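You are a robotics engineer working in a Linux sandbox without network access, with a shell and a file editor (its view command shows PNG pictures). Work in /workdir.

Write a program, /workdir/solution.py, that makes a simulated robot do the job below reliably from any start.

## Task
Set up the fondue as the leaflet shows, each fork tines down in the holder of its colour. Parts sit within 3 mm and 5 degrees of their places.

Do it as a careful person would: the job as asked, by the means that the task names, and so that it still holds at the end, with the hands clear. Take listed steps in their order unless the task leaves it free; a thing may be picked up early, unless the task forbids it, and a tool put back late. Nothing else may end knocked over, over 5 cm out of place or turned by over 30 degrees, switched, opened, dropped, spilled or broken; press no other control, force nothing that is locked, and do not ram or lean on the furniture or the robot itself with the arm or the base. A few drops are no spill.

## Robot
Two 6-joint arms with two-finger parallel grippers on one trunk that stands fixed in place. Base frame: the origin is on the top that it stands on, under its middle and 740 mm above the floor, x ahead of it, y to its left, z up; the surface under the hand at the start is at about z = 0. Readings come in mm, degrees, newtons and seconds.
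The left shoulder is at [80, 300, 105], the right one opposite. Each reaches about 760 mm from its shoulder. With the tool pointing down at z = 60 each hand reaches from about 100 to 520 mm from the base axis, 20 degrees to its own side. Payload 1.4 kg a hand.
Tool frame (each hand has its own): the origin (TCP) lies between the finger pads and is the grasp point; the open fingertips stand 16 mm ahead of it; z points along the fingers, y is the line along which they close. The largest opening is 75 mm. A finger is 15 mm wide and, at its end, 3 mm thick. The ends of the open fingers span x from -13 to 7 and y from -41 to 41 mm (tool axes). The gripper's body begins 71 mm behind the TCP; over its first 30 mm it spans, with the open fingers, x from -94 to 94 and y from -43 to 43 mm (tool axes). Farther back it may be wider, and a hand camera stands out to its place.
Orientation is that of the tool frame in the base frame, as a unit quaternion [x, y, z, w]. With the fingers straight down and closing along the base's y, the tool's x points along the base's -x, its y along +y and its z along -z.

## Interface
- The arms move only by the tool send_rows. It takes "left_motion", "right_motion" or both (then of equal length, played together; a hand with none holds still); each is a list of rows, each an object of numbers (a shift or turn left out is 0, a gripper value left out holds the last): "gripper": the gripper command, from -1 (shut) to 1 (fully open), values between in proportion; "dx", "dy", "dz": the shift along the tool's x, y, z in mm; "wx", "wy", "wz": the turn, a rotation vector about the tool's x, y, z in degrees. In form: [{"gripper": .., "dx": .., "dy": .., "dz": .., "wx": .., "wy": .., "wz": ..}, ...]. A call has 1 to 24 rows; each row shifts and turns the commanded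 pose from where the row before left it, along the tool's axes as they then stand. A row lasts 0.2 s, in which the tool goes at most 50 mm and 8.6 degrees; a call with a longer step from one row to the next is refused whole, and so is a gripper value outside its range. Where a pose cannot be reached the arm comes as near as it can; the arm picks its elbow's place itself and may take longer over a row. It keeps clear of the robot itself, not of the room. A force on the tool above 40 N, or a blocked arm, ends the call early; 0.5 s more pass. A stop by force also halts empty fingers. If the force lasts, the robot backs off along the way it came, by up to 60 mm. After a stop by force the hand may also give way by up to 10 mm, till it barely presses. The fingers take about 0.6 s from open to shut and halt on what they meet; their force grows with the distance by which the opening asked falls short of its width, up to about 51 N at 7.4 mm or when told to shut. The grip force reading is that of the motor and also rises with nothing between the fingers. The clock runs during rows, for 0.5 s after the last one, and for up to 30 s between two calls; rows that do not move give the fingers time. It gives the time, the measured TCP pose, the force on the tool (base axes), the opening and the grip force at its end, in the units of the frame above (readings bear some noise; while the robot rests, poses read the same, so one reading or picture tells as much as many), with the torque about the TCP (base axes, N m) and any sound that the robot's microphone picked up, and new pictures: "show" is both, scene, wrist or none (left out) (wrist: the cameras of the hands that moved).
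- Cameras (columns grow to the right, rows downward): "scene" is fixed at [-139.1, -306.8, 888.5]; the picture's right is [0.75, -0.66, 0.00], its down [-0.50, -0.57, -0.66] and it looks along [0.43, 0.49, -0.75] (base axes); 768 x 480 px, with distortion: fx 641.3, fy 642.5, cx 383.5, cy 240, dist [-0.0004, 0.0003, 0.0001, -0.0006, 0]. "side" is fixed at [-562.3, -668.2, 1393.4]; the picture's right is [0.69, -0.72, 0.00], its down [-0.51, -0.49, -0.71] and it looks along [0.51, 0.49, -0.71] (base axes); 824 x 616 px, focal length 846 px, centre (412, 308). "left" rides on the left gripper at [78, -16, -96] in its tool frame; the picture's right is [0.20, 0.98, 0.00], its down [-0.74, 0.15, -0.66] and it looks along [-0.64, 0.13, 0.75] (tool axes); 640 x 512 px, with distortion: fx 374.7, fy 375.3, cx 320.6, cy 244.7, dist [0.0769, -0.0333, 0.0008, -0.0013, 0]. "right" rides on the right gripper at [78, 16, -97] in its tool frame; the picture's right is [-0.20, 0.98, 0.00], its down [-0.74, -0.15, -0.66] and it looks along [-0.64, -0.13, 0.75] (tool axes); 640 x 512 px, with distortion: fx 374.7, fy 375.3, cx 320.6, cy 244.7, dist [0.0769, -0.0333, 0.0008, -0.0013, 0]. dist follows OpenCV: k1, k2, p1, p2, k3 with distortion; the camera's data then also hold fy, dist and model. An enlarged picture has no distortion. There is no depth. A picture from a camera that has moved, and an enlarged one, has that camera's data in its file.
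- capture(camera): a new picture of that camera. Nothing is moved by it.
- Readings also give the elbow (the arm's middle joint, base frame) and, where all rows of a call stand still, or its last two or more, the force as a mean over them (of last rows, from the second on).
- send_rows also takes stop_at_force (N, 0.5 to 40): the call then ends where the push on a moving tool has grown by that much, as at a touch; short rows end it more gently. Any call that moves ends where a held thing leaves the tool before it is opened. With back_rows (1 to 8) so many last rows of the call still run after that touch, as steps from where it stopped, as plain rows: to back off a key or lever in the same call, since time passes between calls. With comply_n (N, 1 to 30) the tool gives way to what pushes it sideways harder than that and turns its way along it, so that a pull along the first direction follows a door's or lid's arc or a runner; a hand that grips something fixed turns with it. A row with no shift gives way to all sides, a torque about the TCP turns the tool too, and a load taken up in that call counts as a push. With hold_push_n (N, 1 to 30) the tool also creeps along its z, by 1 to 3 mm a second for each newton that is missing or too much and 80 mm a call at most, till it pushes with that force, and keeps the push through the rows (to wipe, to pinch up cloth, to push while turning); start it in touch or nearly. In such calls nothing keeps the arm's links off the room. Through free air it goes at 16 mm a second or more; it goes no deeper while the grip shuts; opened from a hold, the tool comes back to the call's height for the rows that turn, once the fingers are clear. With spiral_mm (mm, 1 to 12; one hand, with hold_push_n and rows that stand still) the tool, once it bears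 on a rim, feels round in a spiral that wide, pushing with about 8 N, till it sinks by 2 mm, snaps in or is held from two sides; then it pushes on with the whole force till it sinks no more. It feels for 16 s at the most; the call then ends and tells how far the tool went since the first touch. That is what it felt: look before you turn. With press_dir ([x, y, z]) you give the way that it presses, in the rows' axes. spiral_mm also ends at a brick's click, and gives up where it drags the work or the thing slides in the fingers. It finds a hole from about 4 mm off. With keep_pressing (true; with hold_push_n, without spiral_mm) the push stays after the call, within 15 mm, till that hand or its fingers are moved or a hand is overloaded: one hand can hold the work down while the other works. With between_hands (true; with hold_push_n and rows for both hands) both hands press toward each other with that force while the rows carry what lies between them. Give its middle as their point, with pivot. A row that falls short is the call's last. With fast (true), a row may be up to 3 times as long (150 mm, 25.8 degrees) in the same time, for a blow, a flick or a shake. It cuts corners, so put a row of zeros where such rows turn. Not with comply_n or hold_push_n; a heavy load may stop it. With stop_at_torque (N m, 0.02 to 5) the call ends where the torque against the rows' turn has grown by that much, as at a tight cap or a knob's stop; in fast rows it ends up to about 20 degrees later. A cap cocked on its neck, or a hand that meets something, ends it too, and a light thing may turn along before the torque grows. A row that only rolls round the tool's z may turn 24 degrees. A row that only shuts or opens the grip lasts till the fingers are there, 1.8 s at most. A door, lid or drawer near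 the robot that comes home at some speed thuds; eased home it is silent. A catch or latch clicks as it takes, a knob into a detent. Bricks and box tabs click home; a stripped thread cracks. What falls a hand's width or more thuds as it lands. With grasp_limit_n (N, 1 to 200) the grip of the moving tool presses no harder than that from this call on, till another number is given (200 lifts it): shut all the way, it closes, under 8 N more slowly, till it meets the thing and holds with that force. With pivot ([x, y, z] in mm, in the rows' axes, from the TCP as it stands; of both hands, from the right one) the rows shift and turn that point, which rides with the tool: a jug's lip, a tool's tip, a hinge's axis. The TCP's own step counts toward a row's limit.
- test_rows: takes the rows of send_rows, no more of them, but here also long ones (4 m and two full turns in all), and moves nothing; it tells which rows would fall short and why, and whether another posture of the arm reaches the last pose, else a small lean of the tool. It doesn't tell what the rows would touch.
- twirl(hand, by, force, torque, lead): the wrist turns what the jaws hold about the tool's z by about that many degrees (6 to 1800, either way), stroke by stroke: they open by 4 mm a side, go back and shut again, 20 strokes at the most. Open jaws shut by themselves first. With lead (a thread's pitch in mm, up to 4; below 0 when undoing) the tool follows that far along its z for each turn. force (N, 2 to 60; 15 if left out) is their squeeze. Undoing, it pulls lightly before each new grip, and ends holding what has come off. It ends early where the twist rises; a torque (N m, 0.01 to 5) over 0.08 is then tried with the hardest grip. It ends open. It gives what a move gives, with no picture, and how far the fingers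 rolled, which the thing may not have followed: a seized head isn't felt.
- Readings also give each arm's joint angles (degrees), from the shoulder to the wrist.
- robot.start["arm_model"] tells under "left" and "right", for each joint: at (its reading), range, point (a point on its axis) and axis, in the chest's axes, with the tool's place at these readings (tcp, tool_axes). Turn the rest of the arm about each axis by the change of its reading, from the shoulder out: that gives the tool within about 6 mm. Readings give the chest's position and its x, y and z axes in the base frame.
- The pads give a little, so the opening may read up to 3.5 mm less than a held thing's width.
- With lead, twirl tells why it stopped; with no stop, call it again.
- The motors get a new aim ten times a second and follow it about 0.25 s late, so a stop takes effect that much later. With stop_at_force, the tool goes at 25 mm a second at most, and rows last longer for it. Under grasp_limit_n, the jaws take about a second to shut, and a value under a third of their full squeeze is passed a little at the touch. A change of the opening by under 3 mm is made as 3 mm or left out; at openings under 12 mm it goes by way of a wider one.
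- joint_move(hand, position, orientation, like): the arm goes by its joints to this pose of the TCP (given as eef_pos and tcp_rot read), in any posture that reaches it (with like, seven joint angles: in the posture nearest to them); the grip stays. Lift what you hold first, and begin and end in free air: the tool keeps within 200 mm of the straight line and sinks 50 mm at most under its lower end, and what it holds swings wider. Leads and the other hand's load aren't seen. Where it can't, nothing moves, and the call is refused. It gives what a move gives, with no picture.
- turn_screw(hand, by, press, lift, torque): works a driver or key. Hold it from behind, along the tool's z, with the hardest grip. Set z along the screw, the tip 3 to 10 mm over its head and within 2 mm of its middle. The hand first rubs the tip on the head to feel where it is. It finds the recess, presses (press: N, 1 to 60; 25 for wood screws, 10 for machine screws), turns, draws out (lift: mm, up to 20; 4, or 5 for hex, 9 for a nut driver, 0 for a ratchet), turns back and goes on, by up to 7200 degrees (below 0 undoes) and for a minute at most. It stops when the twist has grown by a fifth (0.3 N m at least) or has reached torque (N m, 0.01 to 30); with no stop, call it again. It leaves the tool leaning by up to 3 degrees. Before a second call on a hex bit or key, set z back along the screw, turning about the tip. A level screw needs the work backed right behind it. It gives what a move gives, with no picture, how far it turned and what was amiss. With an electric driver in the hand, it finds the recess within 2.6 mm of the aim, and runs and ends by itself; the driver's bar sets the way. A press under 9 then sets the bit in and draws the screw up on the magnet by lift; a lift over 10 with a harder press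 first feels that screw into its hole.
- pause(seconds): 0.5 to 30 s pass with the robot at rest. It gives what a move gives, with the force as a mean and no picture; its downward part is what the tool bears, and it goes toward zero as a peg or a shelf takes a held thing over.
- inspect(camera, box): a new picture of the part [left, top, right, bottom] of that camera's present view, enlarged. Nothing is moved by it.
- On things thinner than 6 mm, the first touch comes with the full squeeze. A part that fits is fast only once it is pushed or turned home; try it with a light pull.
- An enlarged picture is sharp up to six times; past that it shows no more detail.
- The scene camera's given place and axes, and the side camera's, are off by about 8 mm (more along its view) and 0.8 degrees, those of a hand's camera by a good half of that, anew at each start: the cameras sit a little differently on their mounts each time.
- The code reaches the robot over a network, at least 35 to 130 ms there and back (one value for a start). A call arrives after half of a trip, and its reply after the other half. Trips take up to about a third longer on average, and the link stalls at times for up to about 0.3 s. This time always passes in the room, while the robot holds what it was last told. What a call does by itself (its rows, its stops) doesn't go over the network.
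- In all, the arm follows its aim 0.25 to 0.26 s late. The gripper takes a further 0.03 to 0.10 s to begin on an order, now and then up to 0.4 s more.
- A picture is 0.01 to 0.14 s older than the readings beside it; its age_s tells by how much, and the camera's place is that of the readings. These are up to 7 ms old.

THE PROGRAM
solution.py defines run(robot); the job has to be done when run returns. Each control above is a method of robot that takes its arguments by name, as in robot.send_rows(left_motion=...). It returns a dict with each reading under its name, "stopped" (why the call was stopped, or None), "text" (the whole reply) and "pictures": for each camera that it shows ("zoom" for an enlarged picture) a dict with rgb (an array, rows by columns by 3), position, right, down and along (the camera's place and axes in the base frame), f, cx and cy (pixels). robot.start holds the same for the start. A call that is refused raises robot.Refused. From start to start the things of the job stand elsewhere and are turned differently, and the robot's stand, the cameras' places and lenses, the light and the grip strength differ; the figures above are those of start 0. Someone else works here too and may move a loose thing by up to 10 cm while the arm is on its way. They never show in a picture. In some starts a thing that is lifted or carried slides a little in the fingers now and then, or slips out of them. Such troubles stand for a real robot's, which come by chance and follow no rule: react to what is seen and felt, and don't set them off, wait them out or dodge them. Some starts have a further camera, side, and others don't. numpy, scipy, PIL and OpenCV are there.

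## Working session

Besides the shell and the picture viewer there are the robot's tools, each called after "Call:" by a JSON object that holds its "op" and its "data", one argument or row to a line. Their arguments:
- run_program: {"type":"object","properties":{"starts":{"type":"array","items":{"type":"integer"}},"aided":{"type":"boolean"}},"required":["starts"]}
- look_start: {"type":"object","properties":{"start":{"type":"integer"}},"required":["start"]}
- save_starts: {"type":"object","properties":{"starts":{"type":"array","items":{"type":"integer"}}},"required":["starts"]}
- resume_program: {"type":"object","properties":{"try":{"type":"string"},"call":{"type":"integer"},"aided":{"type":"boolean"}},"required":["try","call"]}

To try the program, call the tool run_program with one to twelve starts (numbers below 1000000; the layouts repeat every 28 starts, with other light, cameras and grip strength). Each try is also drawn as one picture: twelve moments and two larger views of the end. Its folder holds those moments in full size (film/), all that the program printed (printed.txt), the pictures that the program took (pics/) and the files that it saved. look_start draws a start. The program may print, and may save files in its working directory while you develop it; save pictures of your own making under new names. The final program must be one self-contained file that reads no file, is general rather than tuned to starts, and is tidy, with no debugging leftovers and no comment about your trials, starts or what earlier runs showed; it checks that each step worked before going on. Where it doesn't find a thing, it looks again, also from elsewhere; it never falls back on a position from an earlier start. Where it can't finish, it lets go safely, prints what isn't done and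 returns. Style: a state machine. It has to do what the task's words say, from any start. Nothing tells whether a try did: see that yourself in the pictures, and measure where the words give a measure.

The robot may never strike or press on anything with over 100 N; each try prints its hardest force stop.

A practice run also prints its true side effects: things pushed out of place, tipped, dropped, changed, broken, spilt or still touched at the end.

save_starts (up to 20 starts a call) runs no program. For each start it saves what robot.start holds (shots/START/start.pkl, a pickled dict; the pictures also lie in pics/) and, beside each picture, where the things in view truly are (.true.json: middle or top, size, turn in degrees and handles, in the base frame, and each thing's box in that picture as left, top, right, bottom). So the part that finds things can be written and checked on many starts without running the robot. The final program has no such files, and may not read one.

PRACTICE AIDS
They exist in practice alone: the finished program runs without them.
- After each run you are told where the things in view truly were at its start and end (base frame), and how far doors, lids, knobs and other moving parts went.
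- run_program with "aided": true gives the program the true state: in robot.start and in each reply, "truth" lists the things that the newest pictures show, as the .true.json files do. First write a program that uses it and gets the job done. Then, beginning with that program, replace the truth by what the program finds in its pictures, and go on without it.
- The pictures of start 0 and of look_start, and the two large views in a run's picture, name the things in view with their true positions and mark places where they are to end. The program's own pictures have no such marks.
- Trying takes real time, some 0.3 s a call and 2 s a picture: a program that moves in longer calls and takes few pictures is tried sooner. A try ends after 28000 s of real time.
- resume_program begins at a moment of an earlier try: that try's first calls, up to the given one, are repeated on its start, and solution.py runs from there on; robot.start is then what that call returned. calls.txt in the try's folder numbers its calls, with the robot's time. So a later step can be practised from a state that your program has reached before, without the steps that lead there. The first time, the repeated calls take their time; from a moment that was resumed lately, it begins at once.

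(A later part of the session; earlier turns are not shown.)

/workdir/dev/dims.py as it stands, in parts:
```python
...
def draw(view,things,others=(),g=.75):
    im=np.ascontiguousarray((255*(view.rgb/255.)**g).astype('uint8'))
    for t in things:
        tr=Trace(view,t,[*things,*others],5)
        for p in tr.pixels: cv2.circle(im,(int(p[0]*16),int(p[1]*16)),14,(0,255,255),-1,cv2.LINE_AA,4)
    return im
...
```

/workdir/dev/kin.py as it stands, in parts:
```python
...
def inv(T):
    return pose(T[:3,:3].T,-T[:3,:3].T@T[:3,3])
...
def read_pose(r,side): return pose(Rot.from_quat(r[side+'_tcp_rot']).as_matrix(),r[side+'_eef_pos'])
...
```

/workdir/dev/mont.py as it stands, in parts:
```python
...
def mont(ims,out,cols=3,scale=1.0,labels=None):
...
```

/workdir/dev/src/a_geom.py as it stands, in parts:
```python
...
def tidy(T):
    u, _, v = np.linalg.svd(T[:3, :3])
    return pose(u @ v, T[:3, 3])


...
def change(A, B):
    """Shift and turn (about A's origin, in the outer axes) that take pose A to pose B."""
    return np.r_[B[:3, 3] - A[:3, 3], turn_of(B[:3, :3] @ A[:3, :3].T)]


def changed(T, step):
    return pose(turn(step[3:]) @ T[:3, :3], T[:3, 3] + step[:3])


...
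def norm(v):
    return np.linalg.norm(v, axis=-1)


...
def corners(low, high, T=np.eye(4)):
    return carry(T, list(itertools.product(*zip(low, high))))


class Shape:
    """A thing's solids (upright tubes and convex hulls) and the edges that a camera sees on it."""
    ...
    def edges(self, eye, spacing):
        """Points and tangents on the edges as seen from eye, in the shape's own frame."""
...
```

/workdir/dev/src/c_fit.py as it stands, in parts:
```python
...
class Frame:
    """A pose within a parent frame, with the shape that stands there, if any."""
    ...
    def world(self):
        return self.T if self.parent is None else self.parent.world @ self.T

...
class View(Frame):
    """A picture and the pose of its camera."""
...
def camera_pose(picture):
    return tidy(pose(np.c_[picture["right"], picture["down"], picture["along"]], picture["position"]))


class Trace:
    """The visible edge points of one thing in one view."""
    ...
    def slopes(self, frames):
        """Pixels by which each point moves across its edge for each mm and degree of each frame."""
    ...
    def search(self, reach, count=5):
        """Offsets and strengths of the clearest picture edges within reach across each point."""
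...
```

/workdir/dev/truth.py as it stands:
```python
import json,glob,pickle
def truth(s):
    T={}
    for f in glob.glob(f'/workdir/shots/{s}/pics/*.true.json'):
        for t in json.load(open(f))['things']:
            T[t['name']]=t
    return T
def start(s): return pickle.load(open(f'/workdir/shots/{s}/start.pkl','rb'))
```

Call:
{"op": "run_program", "data": {
  "starts": [0,2,8]
}}

```text
start 0: the program ran to its end; ended at 178 s after 102 calls; force stops 0; side effects: none; picture: runs/007_start0/film.png
truly, at the start (base frame, mm): fondue slate middle [423.0, 213.0, 34.0], turned -94.0 degrees; blue fondue fork middle [449.0, -1.0, 15.0], turned 2.0 degrees; yellow fondue fork middle [377.0, -3.0, 15.0], turned 2.0 degrees; green fondue fork middle [485.0, 0.0, 15.0], turned 2.0 degrees; white fondue fork middle [413.0, -2.0, 15.0], turned 2.0 degrees; fondue burner middle [271.0, 310.0, 16.0], turned -168.0 degrees; flame ring middle [287.0, 451.0, 6.0], turned 90.0 degrees; pot stand middle [493.0, 435.0, 36.0], turned -92.0 degrees; fondue pot middle [602.0, -53.0, 28.0], turned -90.0 degrees; splash guard middle [508.0, -186.0, 12.0], turned -91.0 degrees; fondue lid middle [287.0, -15.0, 15.0], turned 153.0 degrees; new cone middle [288.0, -286.0, 17.0], turned -90.0 degrees; crank nut middle [236.0, -406.0, 125.0], turned -90.0 degrees; bridge bar middle [236.0, -406.0, 93.0], turned -90.0 degrees; leaflet middle [448.0, -497.0, 133.0], turned -110.0 degrees; coffee mill middle [236.0, -406.0, 63.0], turned -90.0 degrees
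truly, at the end (base frame, mm): fondue slate middle [423.0, 213.0, 34.0], turned -94.0 degrees; blue fondue fork middle [449.0, -1.0, 15.0], turned 2.0 degrees; yellow fondue fork middle [377.0, -3.0, 15.0], turned 2.0 degrees; green fondue fork middle [485.0, 0.0, 15.0], turned 2.0 degrees; white fondue fork middle [413.0, -2.0, 15.0], turned 2.0 degrees; fondue burner middle [271.0, 310.0, 16.0], turned -168.0 degrees; flame ring middle [287.0, 451.0, 6.0], turned 90.0 degrees; pot stand middle [493.0, 435.0, 36.0], turned -92.0 degrees; fondue pot middle [602.0, -53.0, 28.0], turned -90.0 degrees; splash guard middle [508.0, -186.0, 12.0], turned -91.0 degrees; fondue lid middle [287.0, -15.0, 15.0], turned 153.0 degrees; new cone middle [288.0, -286.0, 17.0], turned -90.0 degrees; crank nut middle [236.0, -406.0, 125.0], turned -90.0 degrees; bridge bar middle [236.0, -406.0, 93.0], turned -90.0 degrees; leaflet middle [448.0, -497.0, 133.0], turned -110.0 degrees; coffee mill middle [236.0, -406.0, 63.0], turned -90.0 degrees

start 2: the program ran to its end; ended at 185 s after 102 calls; force stops 0; side effects: none; picture: runs/007_start2/film.png
truly, at the start (base frame, mm): fondue slate middle [316.0, 226.0, 34.0], turned 9.0 degrees; blue fondue fork middle [453.0, -18.0, 15.0], turned -8.0 degrees; yellow fondue fork middle [381.0, -8.0, 15.0], turned -8.0 degrees; green fondue fork middle [488.0, -23.0, 15.0], turned -8.0 degrees; white fondue fork middle [417.0, -13.0, 15.0], turned -8.0 degrees; fondue burner middle [348.0, 506.0, 16.0], turned -87.0 degrees; flame ring middle [342.0, 409.0, 6.0], turned 108.0 degrees; pot stand middle [531.0, 418.0, 36.0], turned -71.0 degrees; fondue pot middle [601.0, -62.0, 28.0], turned -90.0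 degrees; splash guard middle [516.0, -191.0, 12.0], turned -93.0 degrees; fondue lid middle [230.0, -63.0, 15.0], turned -64.0 degrees; new cone middle [288.0, -286.0, 17.0], turned -90.0 degrees; crank nut middle [236.0, -406.0, 125.0], turned -90.0 degrees; bridge bar middle [236.0, -406.0, 93.0], turned -90.0 degrees; leaflet middle [446.0, -496.0, 133.0], turned -109.0 degrees; coffee mill middle [236.0, -406.0, 63.0], turned -90.0 degrees
truly, at the end (base frame, mm): fondue slate middle [316.0, 226.0, 34.0], turned 9.0 degrees; blue fondue fork middle [453.0, -18.0, 15.0], turned -8.0 degrees; yellow fondue fork middle [381.0, -8.0, 15.0], turned -8.0 degrees; green fondue fork middle [488.0, -23.0, 15.0], turned -8.0 degrees; white fondue fork middle [417.0, -13.0, 15.0], turned -8.0 degrees; fondue burner middle [348.0, 506.0, 16.0], turned -87.0 degrees; flame ring middle [342.0, 409.0, 6.0], turned 108.0 degrees; pot stand middle [531.0, 418.0, 36.0], turned -71.0 degrees; fondue pot middle [601.0, -62.0, 28.0], turned -90.0 degrees; splash guard middle [516.0, -191.0, 12.0], turned -93.0 degrees; fondue lid middle [230.0, -63.0, 15.0], turned -64.0 degrees; new cone middle [288.0, -286.0, 17.0], turned -90.0 degrees; crank nut middle [236.0, -406.0, 125.0], turned -90.0 degrees; bridge bar middle [236.0, -406.0, 93.0], turned -90.0 degrees; leaflet middle [446.0, -496.0, 133.0], turned -109.0 degrees; coffee mill middle [236.0, -406.0, 63.0], turned -90.0 degrees

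start 8: the program ran to its end; ended at 182 s after 102 calls; force stops 0; side effects: none; picture: runs/007_start8/film.png
truly, at the start (base frame, mm): fondue slate middle [286.0, 222.0, 34.0], turned -95.0 degrees; blue fondue fork middle [373.0, 0.0, 15.0], turned -11.0 degrees; yellow fondue fork middle [302.0, 14.0, 15.0], turned -11.0 degrees; green fondue fork middle [408.0, -7.0, 15.0], turned -11.0 degrees; white fondue fork middle [338.0, 7.0, 15.0], turned -11.0 degrees; fondue burner middle [271.0, 393.0, 16.0], turned -29.0 degrees; flame ring middle [265.0, 497.0, 6.0], turned 156.0 degrees; pot stand middle [477.0, 428.0, 36.0], turned -76.0 degrees; fondue pot middle [552.0, -53.0, 28.0], turned -90.0 degrees; splash guard middle [494.0, -185.0, 12.0], turned -93.0 degrees; fondue lid middle [220.0, -120.0, 15.0], turned -9.0 degrees; leaflet middle [644.0, 232.0, 133.0], turned -109.0 degrees; fork rest middle [355.0, -3.0, 6.0], turned -101.0 degrees; leaflet middle [394.0, -496.0, 133.0], turned -109.0 degrees
truly, at the end (base frame, mm): fondue slate middle [286.0, 222.0, 34.0], turned -95.0 degrees; blue fondue fork middle [373.0, 0.0, 15.0], turned -11.0 degrees; yellow fondue fork middle [302.0, 14.0, 15.0], turned -11.0 degrees; green fondue fork middle [408.0, -7.0, 15.0], turned -11.0 degrees; white fondue fork middle [338.0, 7.0, 15.0], turned -11.0 degrees; fondue burner middle [271.0, 393.0, 16.0], turned -29.0 degrees; pot stand middle [477.0, 428.0, 36.0], turned -76.0 degrees; fondue pot middle [552.0, -53.0, 28.0], turned -90.0 degrees; splash guard middle [494.0, -185.0, 12.0], turned -93.0 degrees; fondue lid middle [220.0, -120.0, 15.0], turned -9.0 degrees; new cone middle [238.0, -286.0, 17.0], turned -90.0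 degrees; fork rest middle [355.0, -3.0, 6.0], turned -101.0 degrees; leaflet middle [394.0, -496.0, 133.0], turned -109.0 degrees; leaflet middle [644.0, 232.0, 133.0], turned -109.0 degrees
```

```bash
cd /workdir/dev; cat > d4.py <<'E'
from dims import *
import kin
def X0(s):
    sg=1 if s=='left' else -1
    out=[]
    for k in range(40):
        d=start(k); out.append(inv(kin.read_pose(d,s))@camera_pose(d['pictures'][s]))
    return tidy(np.mean(out,0))
X={s:X0(s) for s in('left','right')}
def fingers(d,gap):
    H=[];ln=[]
    for s in (1,-1):
        P=lambda x,y,z:(x,s*(gap/2+y),z)
        H.append([P(6,.3,15.5),P(6,1.2,15.5),P(-3,.3,15.5),P(-3,1.2,15.5),P(6,.3,-10),P(6,4,-10),P(-24,.3,-10),P(-24,2,-10)])
        H.append([P(6,1,-10),P(6,4,-10),P(-24,1,-10),P(-24,2,-10),P(6,3,-53),P(6,19,-53),P(-60,3,-53),P(-60,19,-53)])
        a,b,c=P(7,d['ya'],14.5),P(7,d['yb'],d['zb']),P(7,d['yc'],-50)
        e,f=P(d['xe'],d['ye'],14),P(d['xf'],d['yf'],-25)
        ln+=[(a,P(7,d['ya']+(d['yb']-d['ya'])*.92,14.5+(d['zb']-14.5)*.92)),(b,c),(e,f),(P(6.5,.3,d['zt']),P(6.5,1.6,d['zt'])),(P(5,d['yt'],16),P(-3,d['yt'],16))]
    return Shape(hulls=H,lines=ln)
if __name__=='__main__':
    for s in X: print(s,X[s][:3].round(4))
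    d=dict(ya=2,yb=5.5,zb=-10,yc=20.5,xe=-6,ye=0,xf=-41,yf=0,zt=16,yt=0)
    L=pickle.load(open('../runs/005_start0/log.pkl','rb'))
    ims=[]
    for l in L[:2]:
        v=View(l['own'],X['left']); t=Frame(np.eye(4),fingers(d,l['gap'])); ims.append(draw(v,[t]))
    v=View(start(1)['pictures']['right'],X['right']); t=Frame(np.eye(4),fingers(d,75)); ims.append(draw(v,[t]))
    mont([i[150:] for i in ims],'a',3)
E
python3 d4.py
```

```text
left [[  0.2   -0.74  -0.64  78.3 ]
 [  0.98   0.15   0.13 -16.31]
 [ -0.    -0.66   0.75 -97.14]]
right [[ -0.2   -0.74  -0.64  78.24]
 [  0.98  -0.15  -0.13  16.34]
 [ -0.    -0.66   0.75 -96.45]]
```

View /workdir/view/a.png

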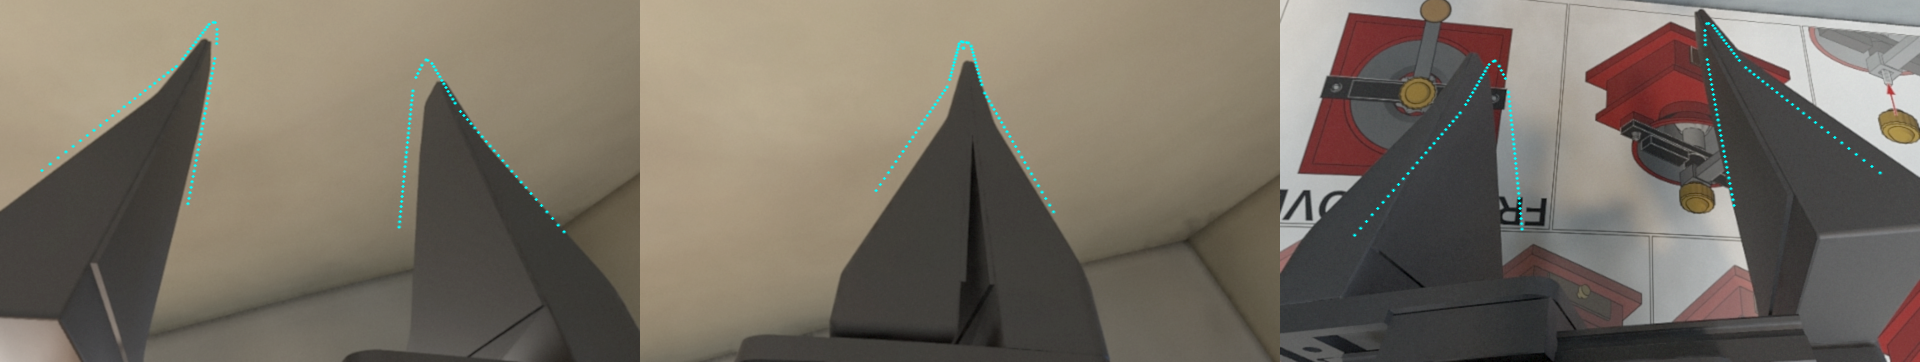

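```bash
cd /workdir/dev; cat > d5.py <<'E'
from d4 import *
def fingers(d,gap):
    ln=[]
    for s in (1,-1):
        P=lambda x,y,z:np.array((x,s*(gap/2+y),z))
        a,b,c=P(d['xa'],d['ya'],15),P(d['xb'],d['yb'],d['zb']),P(d['xc'],d['yc'],-50)
        e,f=P(d['xe'],d['ye'],14),P(d['xf'],d['yf'],-25)
        ln+=[(a,a+(b-a)*.9),(b+(c-b)*.05,c),(P(d['xa']-.5,d['ya']*.2,d['zt']),P(d['xa']-.5,d['ya']*.8,d['zt']))]
        if gap>60 or gap>30 and s==(1 if SIDE=='left' else -1): ln+=[(e,f),(P(5,d['yt'],16),P(-3,d['yt'],16))]
    return Shape(hulls=[corners((500,0,0),(501,1,1))+[-600,0,-100]+[0,0,0]],lines=ln)
d=dict(xa=7,ya=2,xb=7,yb=5.5,zb=-10,xc=7,yc=20.5,xe=-6,ye=0,xf=-41,yf=0,zt=16,yt=0)
G=[]
for r in ('007_start0','007_start2','007_start8'):
    L=[l for l in pickle.load(open(f'../runs/{r}/log.pkl','rb')) if l['tag']=='big'][:12]
    G.append(('left',[(l['pic'],l['gap']) for l in L]))
for s in range(1,30):
    st=start(s)
    for c in('left','right'): G.append((c,[(st['pictures'][c],75)]))
groups=[]
for side,pics in G:
    M=Frame(X[side]); groups.append((side,M,[(View(p,np.eye(4),M),g) for p,g in pics]))
    for v,g in groups[-1][2]: v.levels=v.levels
keys=[k for k in d if k not in('xa','zt')]
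def mk(d,g):
    s=fingers(d,g); s.middle=np.zeros(3); return s
for r in range(7):
    n=len(keys); N=np.zeros((n+6*len(groups),)*2); b=np.zeros(len(N)); res=[]
    for j,(SIDE,M,vs) in enumerate(groups):
        if r<2:
            M.T=X[SIDE].copy(); v,g=vs[0]; t=Frame(np.eye(4),mk(d,g)); F=Fit([v],[t],{M:[3.5,3.5,3.5,.4,.4,.4]},starts=60)
        idx=np.r_[np.arange(n),n+6*j+np.arange(6)]
        for v,g in vs:
            t=Frame(np.eye(4),mk(d,g)); tr=Trace(v,t,[],5); o,s,_=tr.search(6 if r<4 else 4); sc=s*np.exp(-.5*(o/(3 if r<4 else 1.2))**2); k=sc.argmax(1); i=np.arange(len(k)); w=np.sqrt(sc[i,k])*(sc[i,k]>.1)*.4/.4; o=o[i,k]
            J=np.zeros((len(o),n+6)); J[:,n:]=tr.slopes([M]); eye=v.world[:3,3]; sp=max(5*norm(eye)/v.f[0],.8); P0=t.shape.edges(eye,sp)[0]
            for c,key in enumerate(keys):
                for h in(1e-4,-1e-4):
                    P1=mk({**d,key:d[key]+h},g).edges(eye,sp)[0]
                    if len(P1)==len(P0):break
                J[:,c]=((P1-P0)[tr.keep]*tr.pull).sum(1)/h
            A=J*w[:,None]; N[np.ix_(idx,idx)]+=A.T@A; b[idx]+=A.T@(o*w); res.append(o[w>0])
        pr=1/np.array([3,3,3,.35,.35,.35])**2; N[idx[n:],idx[n:]]+=pr; b[idx[n:]]-=pr*change(X[SIDE],M.T)
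    N[range(n),range(n)]+=1
    x=np.linalg.solve(N,b)
    for c,k in enumerate(keys): d[k]+=x[c]
    for j,(SIDE,M,vs) in enumerate(groups): M.T=changed(M.T,x[n+6*j:n+6*j+6])
    print(np.concatenate(res).std().round(2),len(np.concatenate(res)),{k:round(float(v),2) for k,v in d.items()})
E_=np.array([change(X[s],M.T) for s,M,_ in groups]); print(E_[:6],E_.mean(0),E_.std(0)); print(np.sqrt(np.diag(np.linalg.inv(N)))[:n+12])
ims=[]
for j,k in((0,0),(0,1),(0,2),(0,3),(3,0),(4,0)):
    SIDE,M,vs=groups[j]; v,g=vs[k]; ims.append(draw(v,[Frame(np.eye(4),mk(d,g))])[150:])
mont(ims,'a',3)
E
python3 d5.py
```

```text
1.58 11724 {'xa': 7.0, 'ya': 2.15, 'xb': 7.33, 'yb': 6.57, 'zb': -11.6, 'xc': 7.98, 'yc': 21.84, 'xe': -5.93, 'ye': -0.57, 'xf': -40.3, 'yf': 0.98, 'zt': 16.0, 'yt': -0.14}
0.84 11851 {'xa': 7.0, 'ya': 2.3, 'xb': 7.46, 'yb': 6.75, 'zb': -11.72, 'xc': 7.79, 'yc': 22.31, 'xe': -5.96, 'ye': -0.6, 'xf': -40.5, 'yf': 1.13, 'zt': 16.0, 'yt': -0.22}
0.73 11873 {'xa': 7.0, 'ya': 2.33, 'xb': 7.45, 'yb': 6.79, 'zb': -11.72, 'xc': 7.64, 'yc': 22.48, 'xe': -5.97, 'ye': -0.59, 'xf': -40.67, 'yf': 1.19, 'zt': 16.0, 'yt': -0.21}
0.73 11878 {'xa': 7.0, 'ya': 2.34, 'xb': 7.44, 'yb': 6.8, 'zb': -11.71, 'xc': 7.54, 'yc': 22.6, 'xe': -5.96, 'ye': -0.59, 'xf': -40.74, 'yf': 1.21, 'zt': 16.0, 'yt': -0.21}
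0.6 11385 {'xa': 7.0, 'ya': 2.42, 'xb': 7.3, 'yb': 6.95, 'zb': -11.54, 'xc': 7.22, 'yc': 23.03, 'xe': -5.84, 'ye': -0.56, 'xf': -40.99, 'yf': 1.34, 'zt': 16.0, 'yt': -0.15}
0.55 11264 {'xa': 7.0, 'ya': 2.49, 'xb': 7.08, 'yb': 7.14, 'zb': -11.3, 'xc': 6.86, 'yc': 23.48, 'xe': -5.84, 'ye': -0.51, 'xf': -41.39, 'yf': 1.49, 'zt': 16.0, 'yt': -0.09}
0.52 11192 {'xa': 7.0, 'ya': 2.58, 'xb': 6.99, 'yb': 7.31, 'zb': -11.28, 'xc': 6.81, 'yc': 23.62, 'xe': -5.81, 'ye': -0.44, 'xf': -41.44, 'yf': 1.57, 'zt': 16.0, 'yt': -0.01}
[[-2.43 -1.43 13.67 -0.1   0.28 -0.32]
 [ 2.93 -1.25  1.66 -0.12 -0.02  0.17]
 [ 1.97 -2.32 -3.23 -0.02  0.39  0.51]
 [-1.3   5.21  4.9   0.02  0.01 -0.27]
 [-6.82  3.3   3.33 -0.25 -0.21  0.17]
 [ 2.87 -1.6   1.63 -0.17  0.    0.01]] [ 1.15 -0.73  0.4   0.    0.04 -0.01] [4.04 2.66 4.44 0.2  0.2  0.21]
[0.04 0.09 0.05 0.17 0.12 0.09 0.19 0.05 0.22 0.04 0.04 0.12 0.09 0.18 0.03 0.07 0.04 0.14 0.11 0.19 0.04 0.08 0.05]
```

View /workdir/view/a.png

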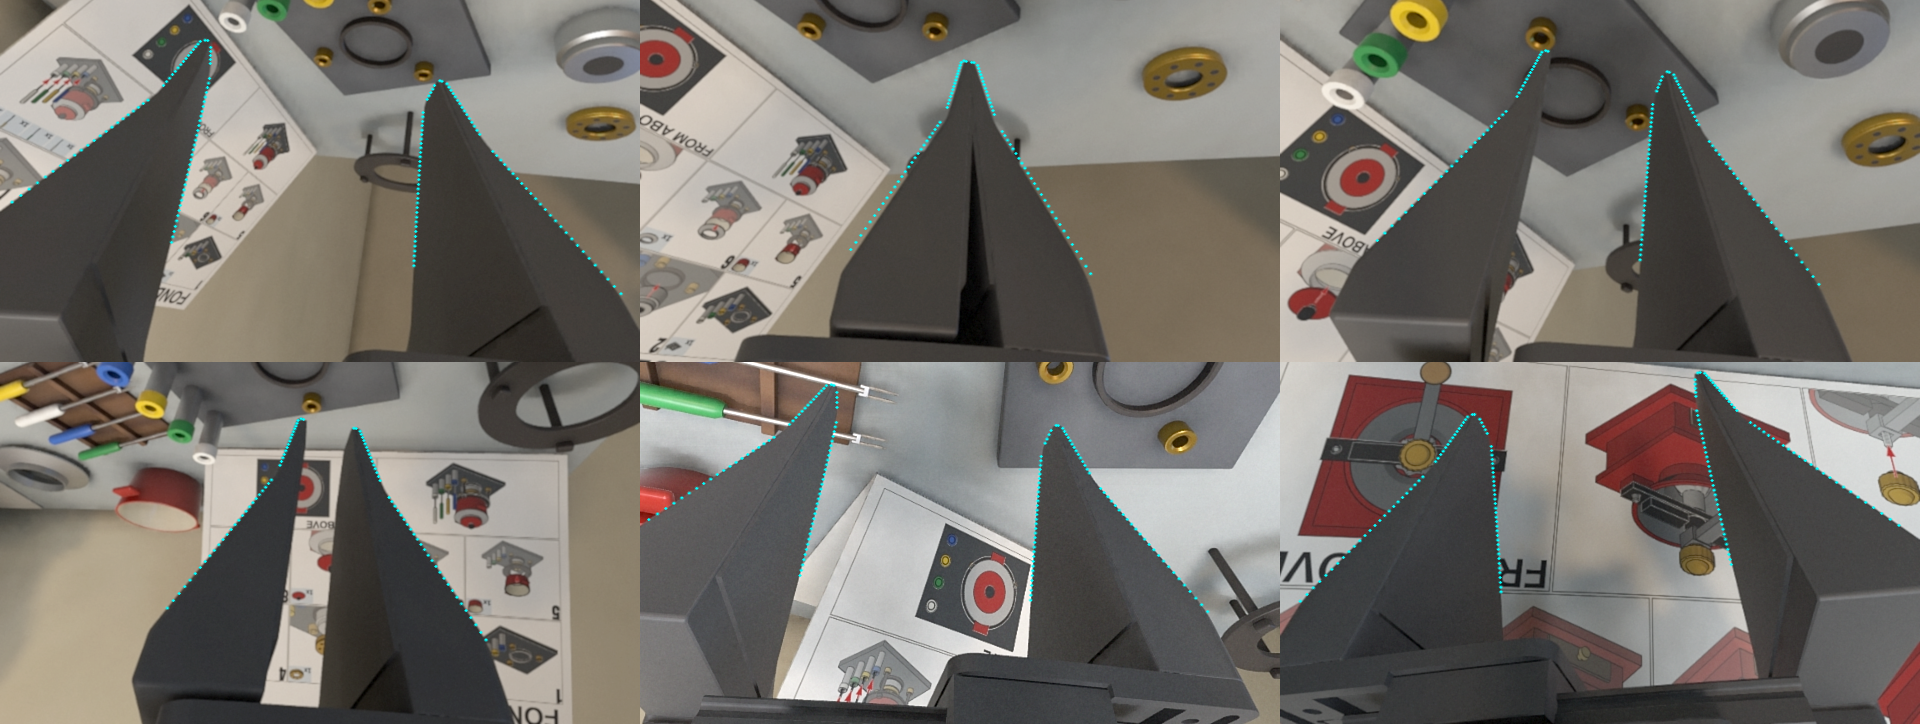

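```bash
cd /workdir; ls dev dev/src runs; wc -l dev/*.py dev/src/*.py
```

```text
dev:
__pycache__
d1.py
d2.py
d3.py
d4.py
d5.py
dims.py
ex1.py
ex2.py
ex3.py
kin.py
mont.py
mot.py
src
truth.py

dev/src:
a_geom.py
b_shapes.py
c_fit.py

runs:
003_start2
004_start0
005_start0
006_start0
007_start0
007_start2
007_start8
   12 dev/d1.py
   45 dev/d2.py
   61 dev/d3.py
   28 dev/d4.py
   51 dev/d5.py
   50 dev/dims.py
   25 dev/ex1.py
   31 dev/ex2.py
   26 dev/ex3.py
   50 dev/kin.py
   12 dev/mont.py
   61 dev/mot.py
    8 dev/truth.py
  168 dev/src/a_geom.py
   31 dev/src/b_shapes.py
  188 dev/src/c_fit.py
  847 total
```

```bash
cd /workdir; cat dev/src/a_geom.py dev/src/b_shapes.py
```

```text
import itertools

import cv2
import numpy as np
from scipy.spatial import ConvexHull
from scipy.spatial.transform import Rotation

RAD = np.pi / 180
UP = np.array([0.0, 0.0, 1.0])


# ---------------------------------------------------------------- poses (4x4 matrices; mm and degrees)

def pose(R=None, p=(0, 0, 0)):
    T = np.eye(4)
    if R is not None:
        T[:3, :3] = R
    T[:3, 3] = p
    return T


def rx(a):
    c, s = np.cos(a * RAD), np.sin(a * RAD)
    return np.array([[1, 0, 0], [0, c, -s], [0, s, c]])


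def ry(a):
    c, s = np.cos(a * RAD), np.sin(a * RAD)
    return np.array([[c, 0, s], [0, 1, 0], [-s, 0, c]])


def rz(a):
    c, s = np.cos(a * RAD), np.sin(a * RAD)
    return np.array([[c, -s, 0], [s, c, 0], [0, 0, 1]])


def turn(vector):
    return cv2.Rodrigues(np.asarray(vector, float) * RAD)[0]


def turn_of(R):
    return Rotation.from_matrix(R).as_rotvec() / RAD


def inv(T):
    return pose(T[:3, :3].T, -T[:3, :3].T @ T[:3, 3])


def tidy(T):
    u, _, v = np.linalg.svd(T[:3, :3])
    return pose(u @ v, T[:3, 3])


def carry(T, points):
    return np.asarray(points) @ T[:3, :3].T + T[:3, 3]


def change(A, B):
    """Shift and turn (about A's origin, in the outer axes) that take pose A to pose B."""
    return np.r_[B[:3, 3] - A[:3, 3], turn_of(B[:3, :3] @ A[:3, :3].T)]


def changed(T, step):
    return pose(turn(step[3:]) @ T[:3, :3], T[:3, 3] + step[:3])


def shifted(T, shift):
    return pose(T[:3, :3], T[:3, 3] + shift)


def norm(v):
    return np.linalg.norm(v, axis=-1)


def unit(v):
    return v / np.maximum(norm(v), 1e-9)[..., None]


def angle_between(a, b):
    return np.arccos(np.clip(unit(np.asarray(a, float)) @ unit(np.asarray(b, float)), -1, 1)) / RAD


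def bearing(v):
    return np.arctan2(v[1], v[0]) / RAD


def wrap(a, period=360):
    return (a + period / 2) % period - period / 2


def polar(radius, angle, z=0.0):
    return np.array([radius * np.cos(angle * RAD), radius * np.sin(angle * RAD), z])


# ---------------------------------------------------------------- shapes

def corners(low, high, T=np.eye(4)):
    return carry(T, list(itertools.product(*zip(low, high))))


class Shape:
    """A thing's solids (upright tubes and convex hulls) and the edges that a camera sees on it."""

    def __init__(self, tubes=(), hulls=(), rings=(), walls=(), lines=()):
        self.tubes = np.array(tubes, float).reshape(-1, 6)      # x, y, inner r, outer r, low z, high z
        self.hulls = [np.array(h, float) for h in hulls]
        self.planes = [np.unique(ConvexHull(h).equations.round(6), axis=0) for h in self.hulls]
        self.rings = list(rings)                                # x, y, r, z
        self.walls = list(walls)                                # x, y, low r, low z, high r, high z
        self.lines = [np.array(ends, float) for ends in lines]
        bounds = self.hulls + [corners((x - r, y - r, a), (x + r, y + r, b)) for x, y, _, r, a, b in self.tubes]
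        self.low, self.high = np.vstack(bounds).min(0), np.vstack(bounds).max(0)
        self.middle, self.radius = (self.low + self.high) / 2, norm(self.high - self.low) / 2

    def edges(self, eye, spacing):
        """Points and tangents on the edges as seen from eye, in the shape's own frame."""
        points, tangents, lines = [], [], list(self.lines)
        for x, y, r, z in self.rings:
            count = max(12, int(2 * np.pi * r / spacing))
            a = np.arange(count) * 2 * np.pi / count
            points.append(np.c_[x + r * np.cos(a), y + r * np.sin(a), 0 * a + z])
            tangents.append(np.c_[-np.sin(a), np.cos(a), 0 * a])
        for x, y, r0, z0, r1, z1 in self.walls:
            away, level_r = eye[:2] - (x, y), r0 + (r1 - r0) * (eye[2] - z0) / (z1 - z0)
            if norm(away) > 1.1 * abs(level_r):
                for sign in (1, -1):
                    angle = bearing(away) + sign * np.arccos(level_r / norm(away)) / RAD
                    lines.append((polar(r0, angle, z0) + (x, y, 0), polar(r1, angle, z1) + (x, y, 0)))
        for a, b in lines:
            count = max(2, int(norm(b - a) / spacing))
            points.append(a + np.outer((np.arange(count) + 0.5) / count, b - a))
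            tangents.append(np.tile(unit(b - a), (count, 1)))
        return np.vstack(points), np.vstack(tangents)

    def hides(self, points, eye, grow=-0.25):
        """Which points the solids, grown by so much, hide from eye."""
        ray = eye - points
        ray[np.abs(ray) < 1e-6] = 1e-6
        hidden = np.zeros(len(points), bool)
        if len(self.tubes):
            x, y, inner, outer, low, high = self.tubes.T[:, :, None]
            px, py = points[:, 0] - x, points[:, 1] - y
            a = ray[:, 0] ** 2 + ray[:, 1] ** 2
            b, c = px * ray[:, 0] + py * ray[:, 1], px ** 2 + py ** 2
            root = np.sqrt(np.maximum(b * b - a * (c - (outer + grow) ** 2), 0))
            ends = (low - grow - points[:, 2]) / ray[:, 2], (high + grow - points[:, 2]) / ray[:, 2]
            t0 = np.maximum(np.maximum((-b - root) / a, np.minimum(*ends)), 0)
            t1 = np.minimum(np.minimum((-b + root) / a, np.maximum(*ends)), 1)
            widest = np.maximum(a * t0 * t0 + 2 * b * t0, a * t1 * t1 + 2 * b * t1) + c
            hidden |= ((t1 > t0) & (widest > np.maximum(inner - grow, 0) ** 2)).any(0)
        for planes in self.planes:
            slope = ray @ planes[:, :3].T
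            t = (grow - points @ planes[:, :3].T - planes[:, 3]) / np.where(slope == 0, 1e-9, slope)
            hidden |= np.where(slope < 0, t, 0).max(1).clip(0) < np.where(slope >= 0, t, 1).min(1).clip(None, 1)
        return hidden

    def distance(self, points):
        """Distance of each point from the solids (below zero inside)."""
        nearest = np.full(len(points), 1e4)
        if len(self.tubes):
            x, y, inner, outer, low, high = self.tubes.T[:, :, None]
            r = np.hypot(points[:, 0] - x, points[:, 1] - y)
            across = np.maximum(r - outer, np.where(inner > 0, inner - r, -1e4))
            along = np.maximum(points[:, 2] - high, low - points[:, 2])
            nearest = (np.hypot(across.clip(0), along.clip(0)) + np.maximum(across, along).clip(None, 0)).min(0)
        for planes in self.planes:
            nearest = np.minimum(nearest, (points @ planes[:, :3].T + planes[:, 3]).max(1))
        return nearest
# ---------------------------------------------------------------- the parts of the set

def loop(points):
    return list(zip(points, [*points[1:], points[0]]))


def outline(x, y, z):
    return loop([(-x, -y, z), (x, -y, z), (x, y, z), (-x, y, z)])


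def wall(x, y, r, low, high):
    return x, y, r, low, r, high


SLATE_TOP, HOLDER_TOP, SOCKET_TOP = 14.0, 67.6, 25.2
SEAT = np.array([-25.0, 0.0, 0.0])
LEG_ANGLES = (90, 210, 330)
LEGS = [tuple(polar(56, a)[:2]) for a in LEG_ANGLES]
SOCKETS = [(x + SEAT[0], y) for x, y in LEGS]
HOLDERS = [(82.0, y) for y in (-57.0, -19.0, 19.0, 57.0)]

SLATE = Shape(
    tubes=[(SEAT[0], 0, 30, 32.2, 14, 18.5), *[(x, y, 0, 8.4, 14, SOCKET_TOP) for x, y in SOCKETS],
           *[(x, y, 0, 8.9, 14, 60) for x, y in HOLDERS], *[(x, y, 0, 10.3, 56.5, HOLDER_TOP) for x, y in HOLDERS]],
    hulls=[corners((-104.5, -79.5, 1), (104.5, 79.5, 12.6))],
    rings=[(SEAT[0], 0, 30.1, 19), (SEAT[0], 0, 29.3, 14), (SEAT[0], 0, 32.8, 14),
           *[(x, y, 8.7, z) for x, y in SOCKETS for z in (14, SOCKET_TOP)],
           *[(x, y, 10.4, z) for x, y in HOLDERS for z in (56.3, HOLDER_TOP)]],
    walls=[*[wall(x, y, 8.6, 14, SOCKET_TOP) for x, y in SOCKETS], *[wall(x, y, 9, 14, 56) for x, y in HOLDERS],
           *[wall(x, y, 10.4, 56.3, HOLDER_TOP) for x, y in HOLDERS]],
    lines=outline(104.8, 79.8, 12.7) + outline(104.8, 79.8, 0.7))
```

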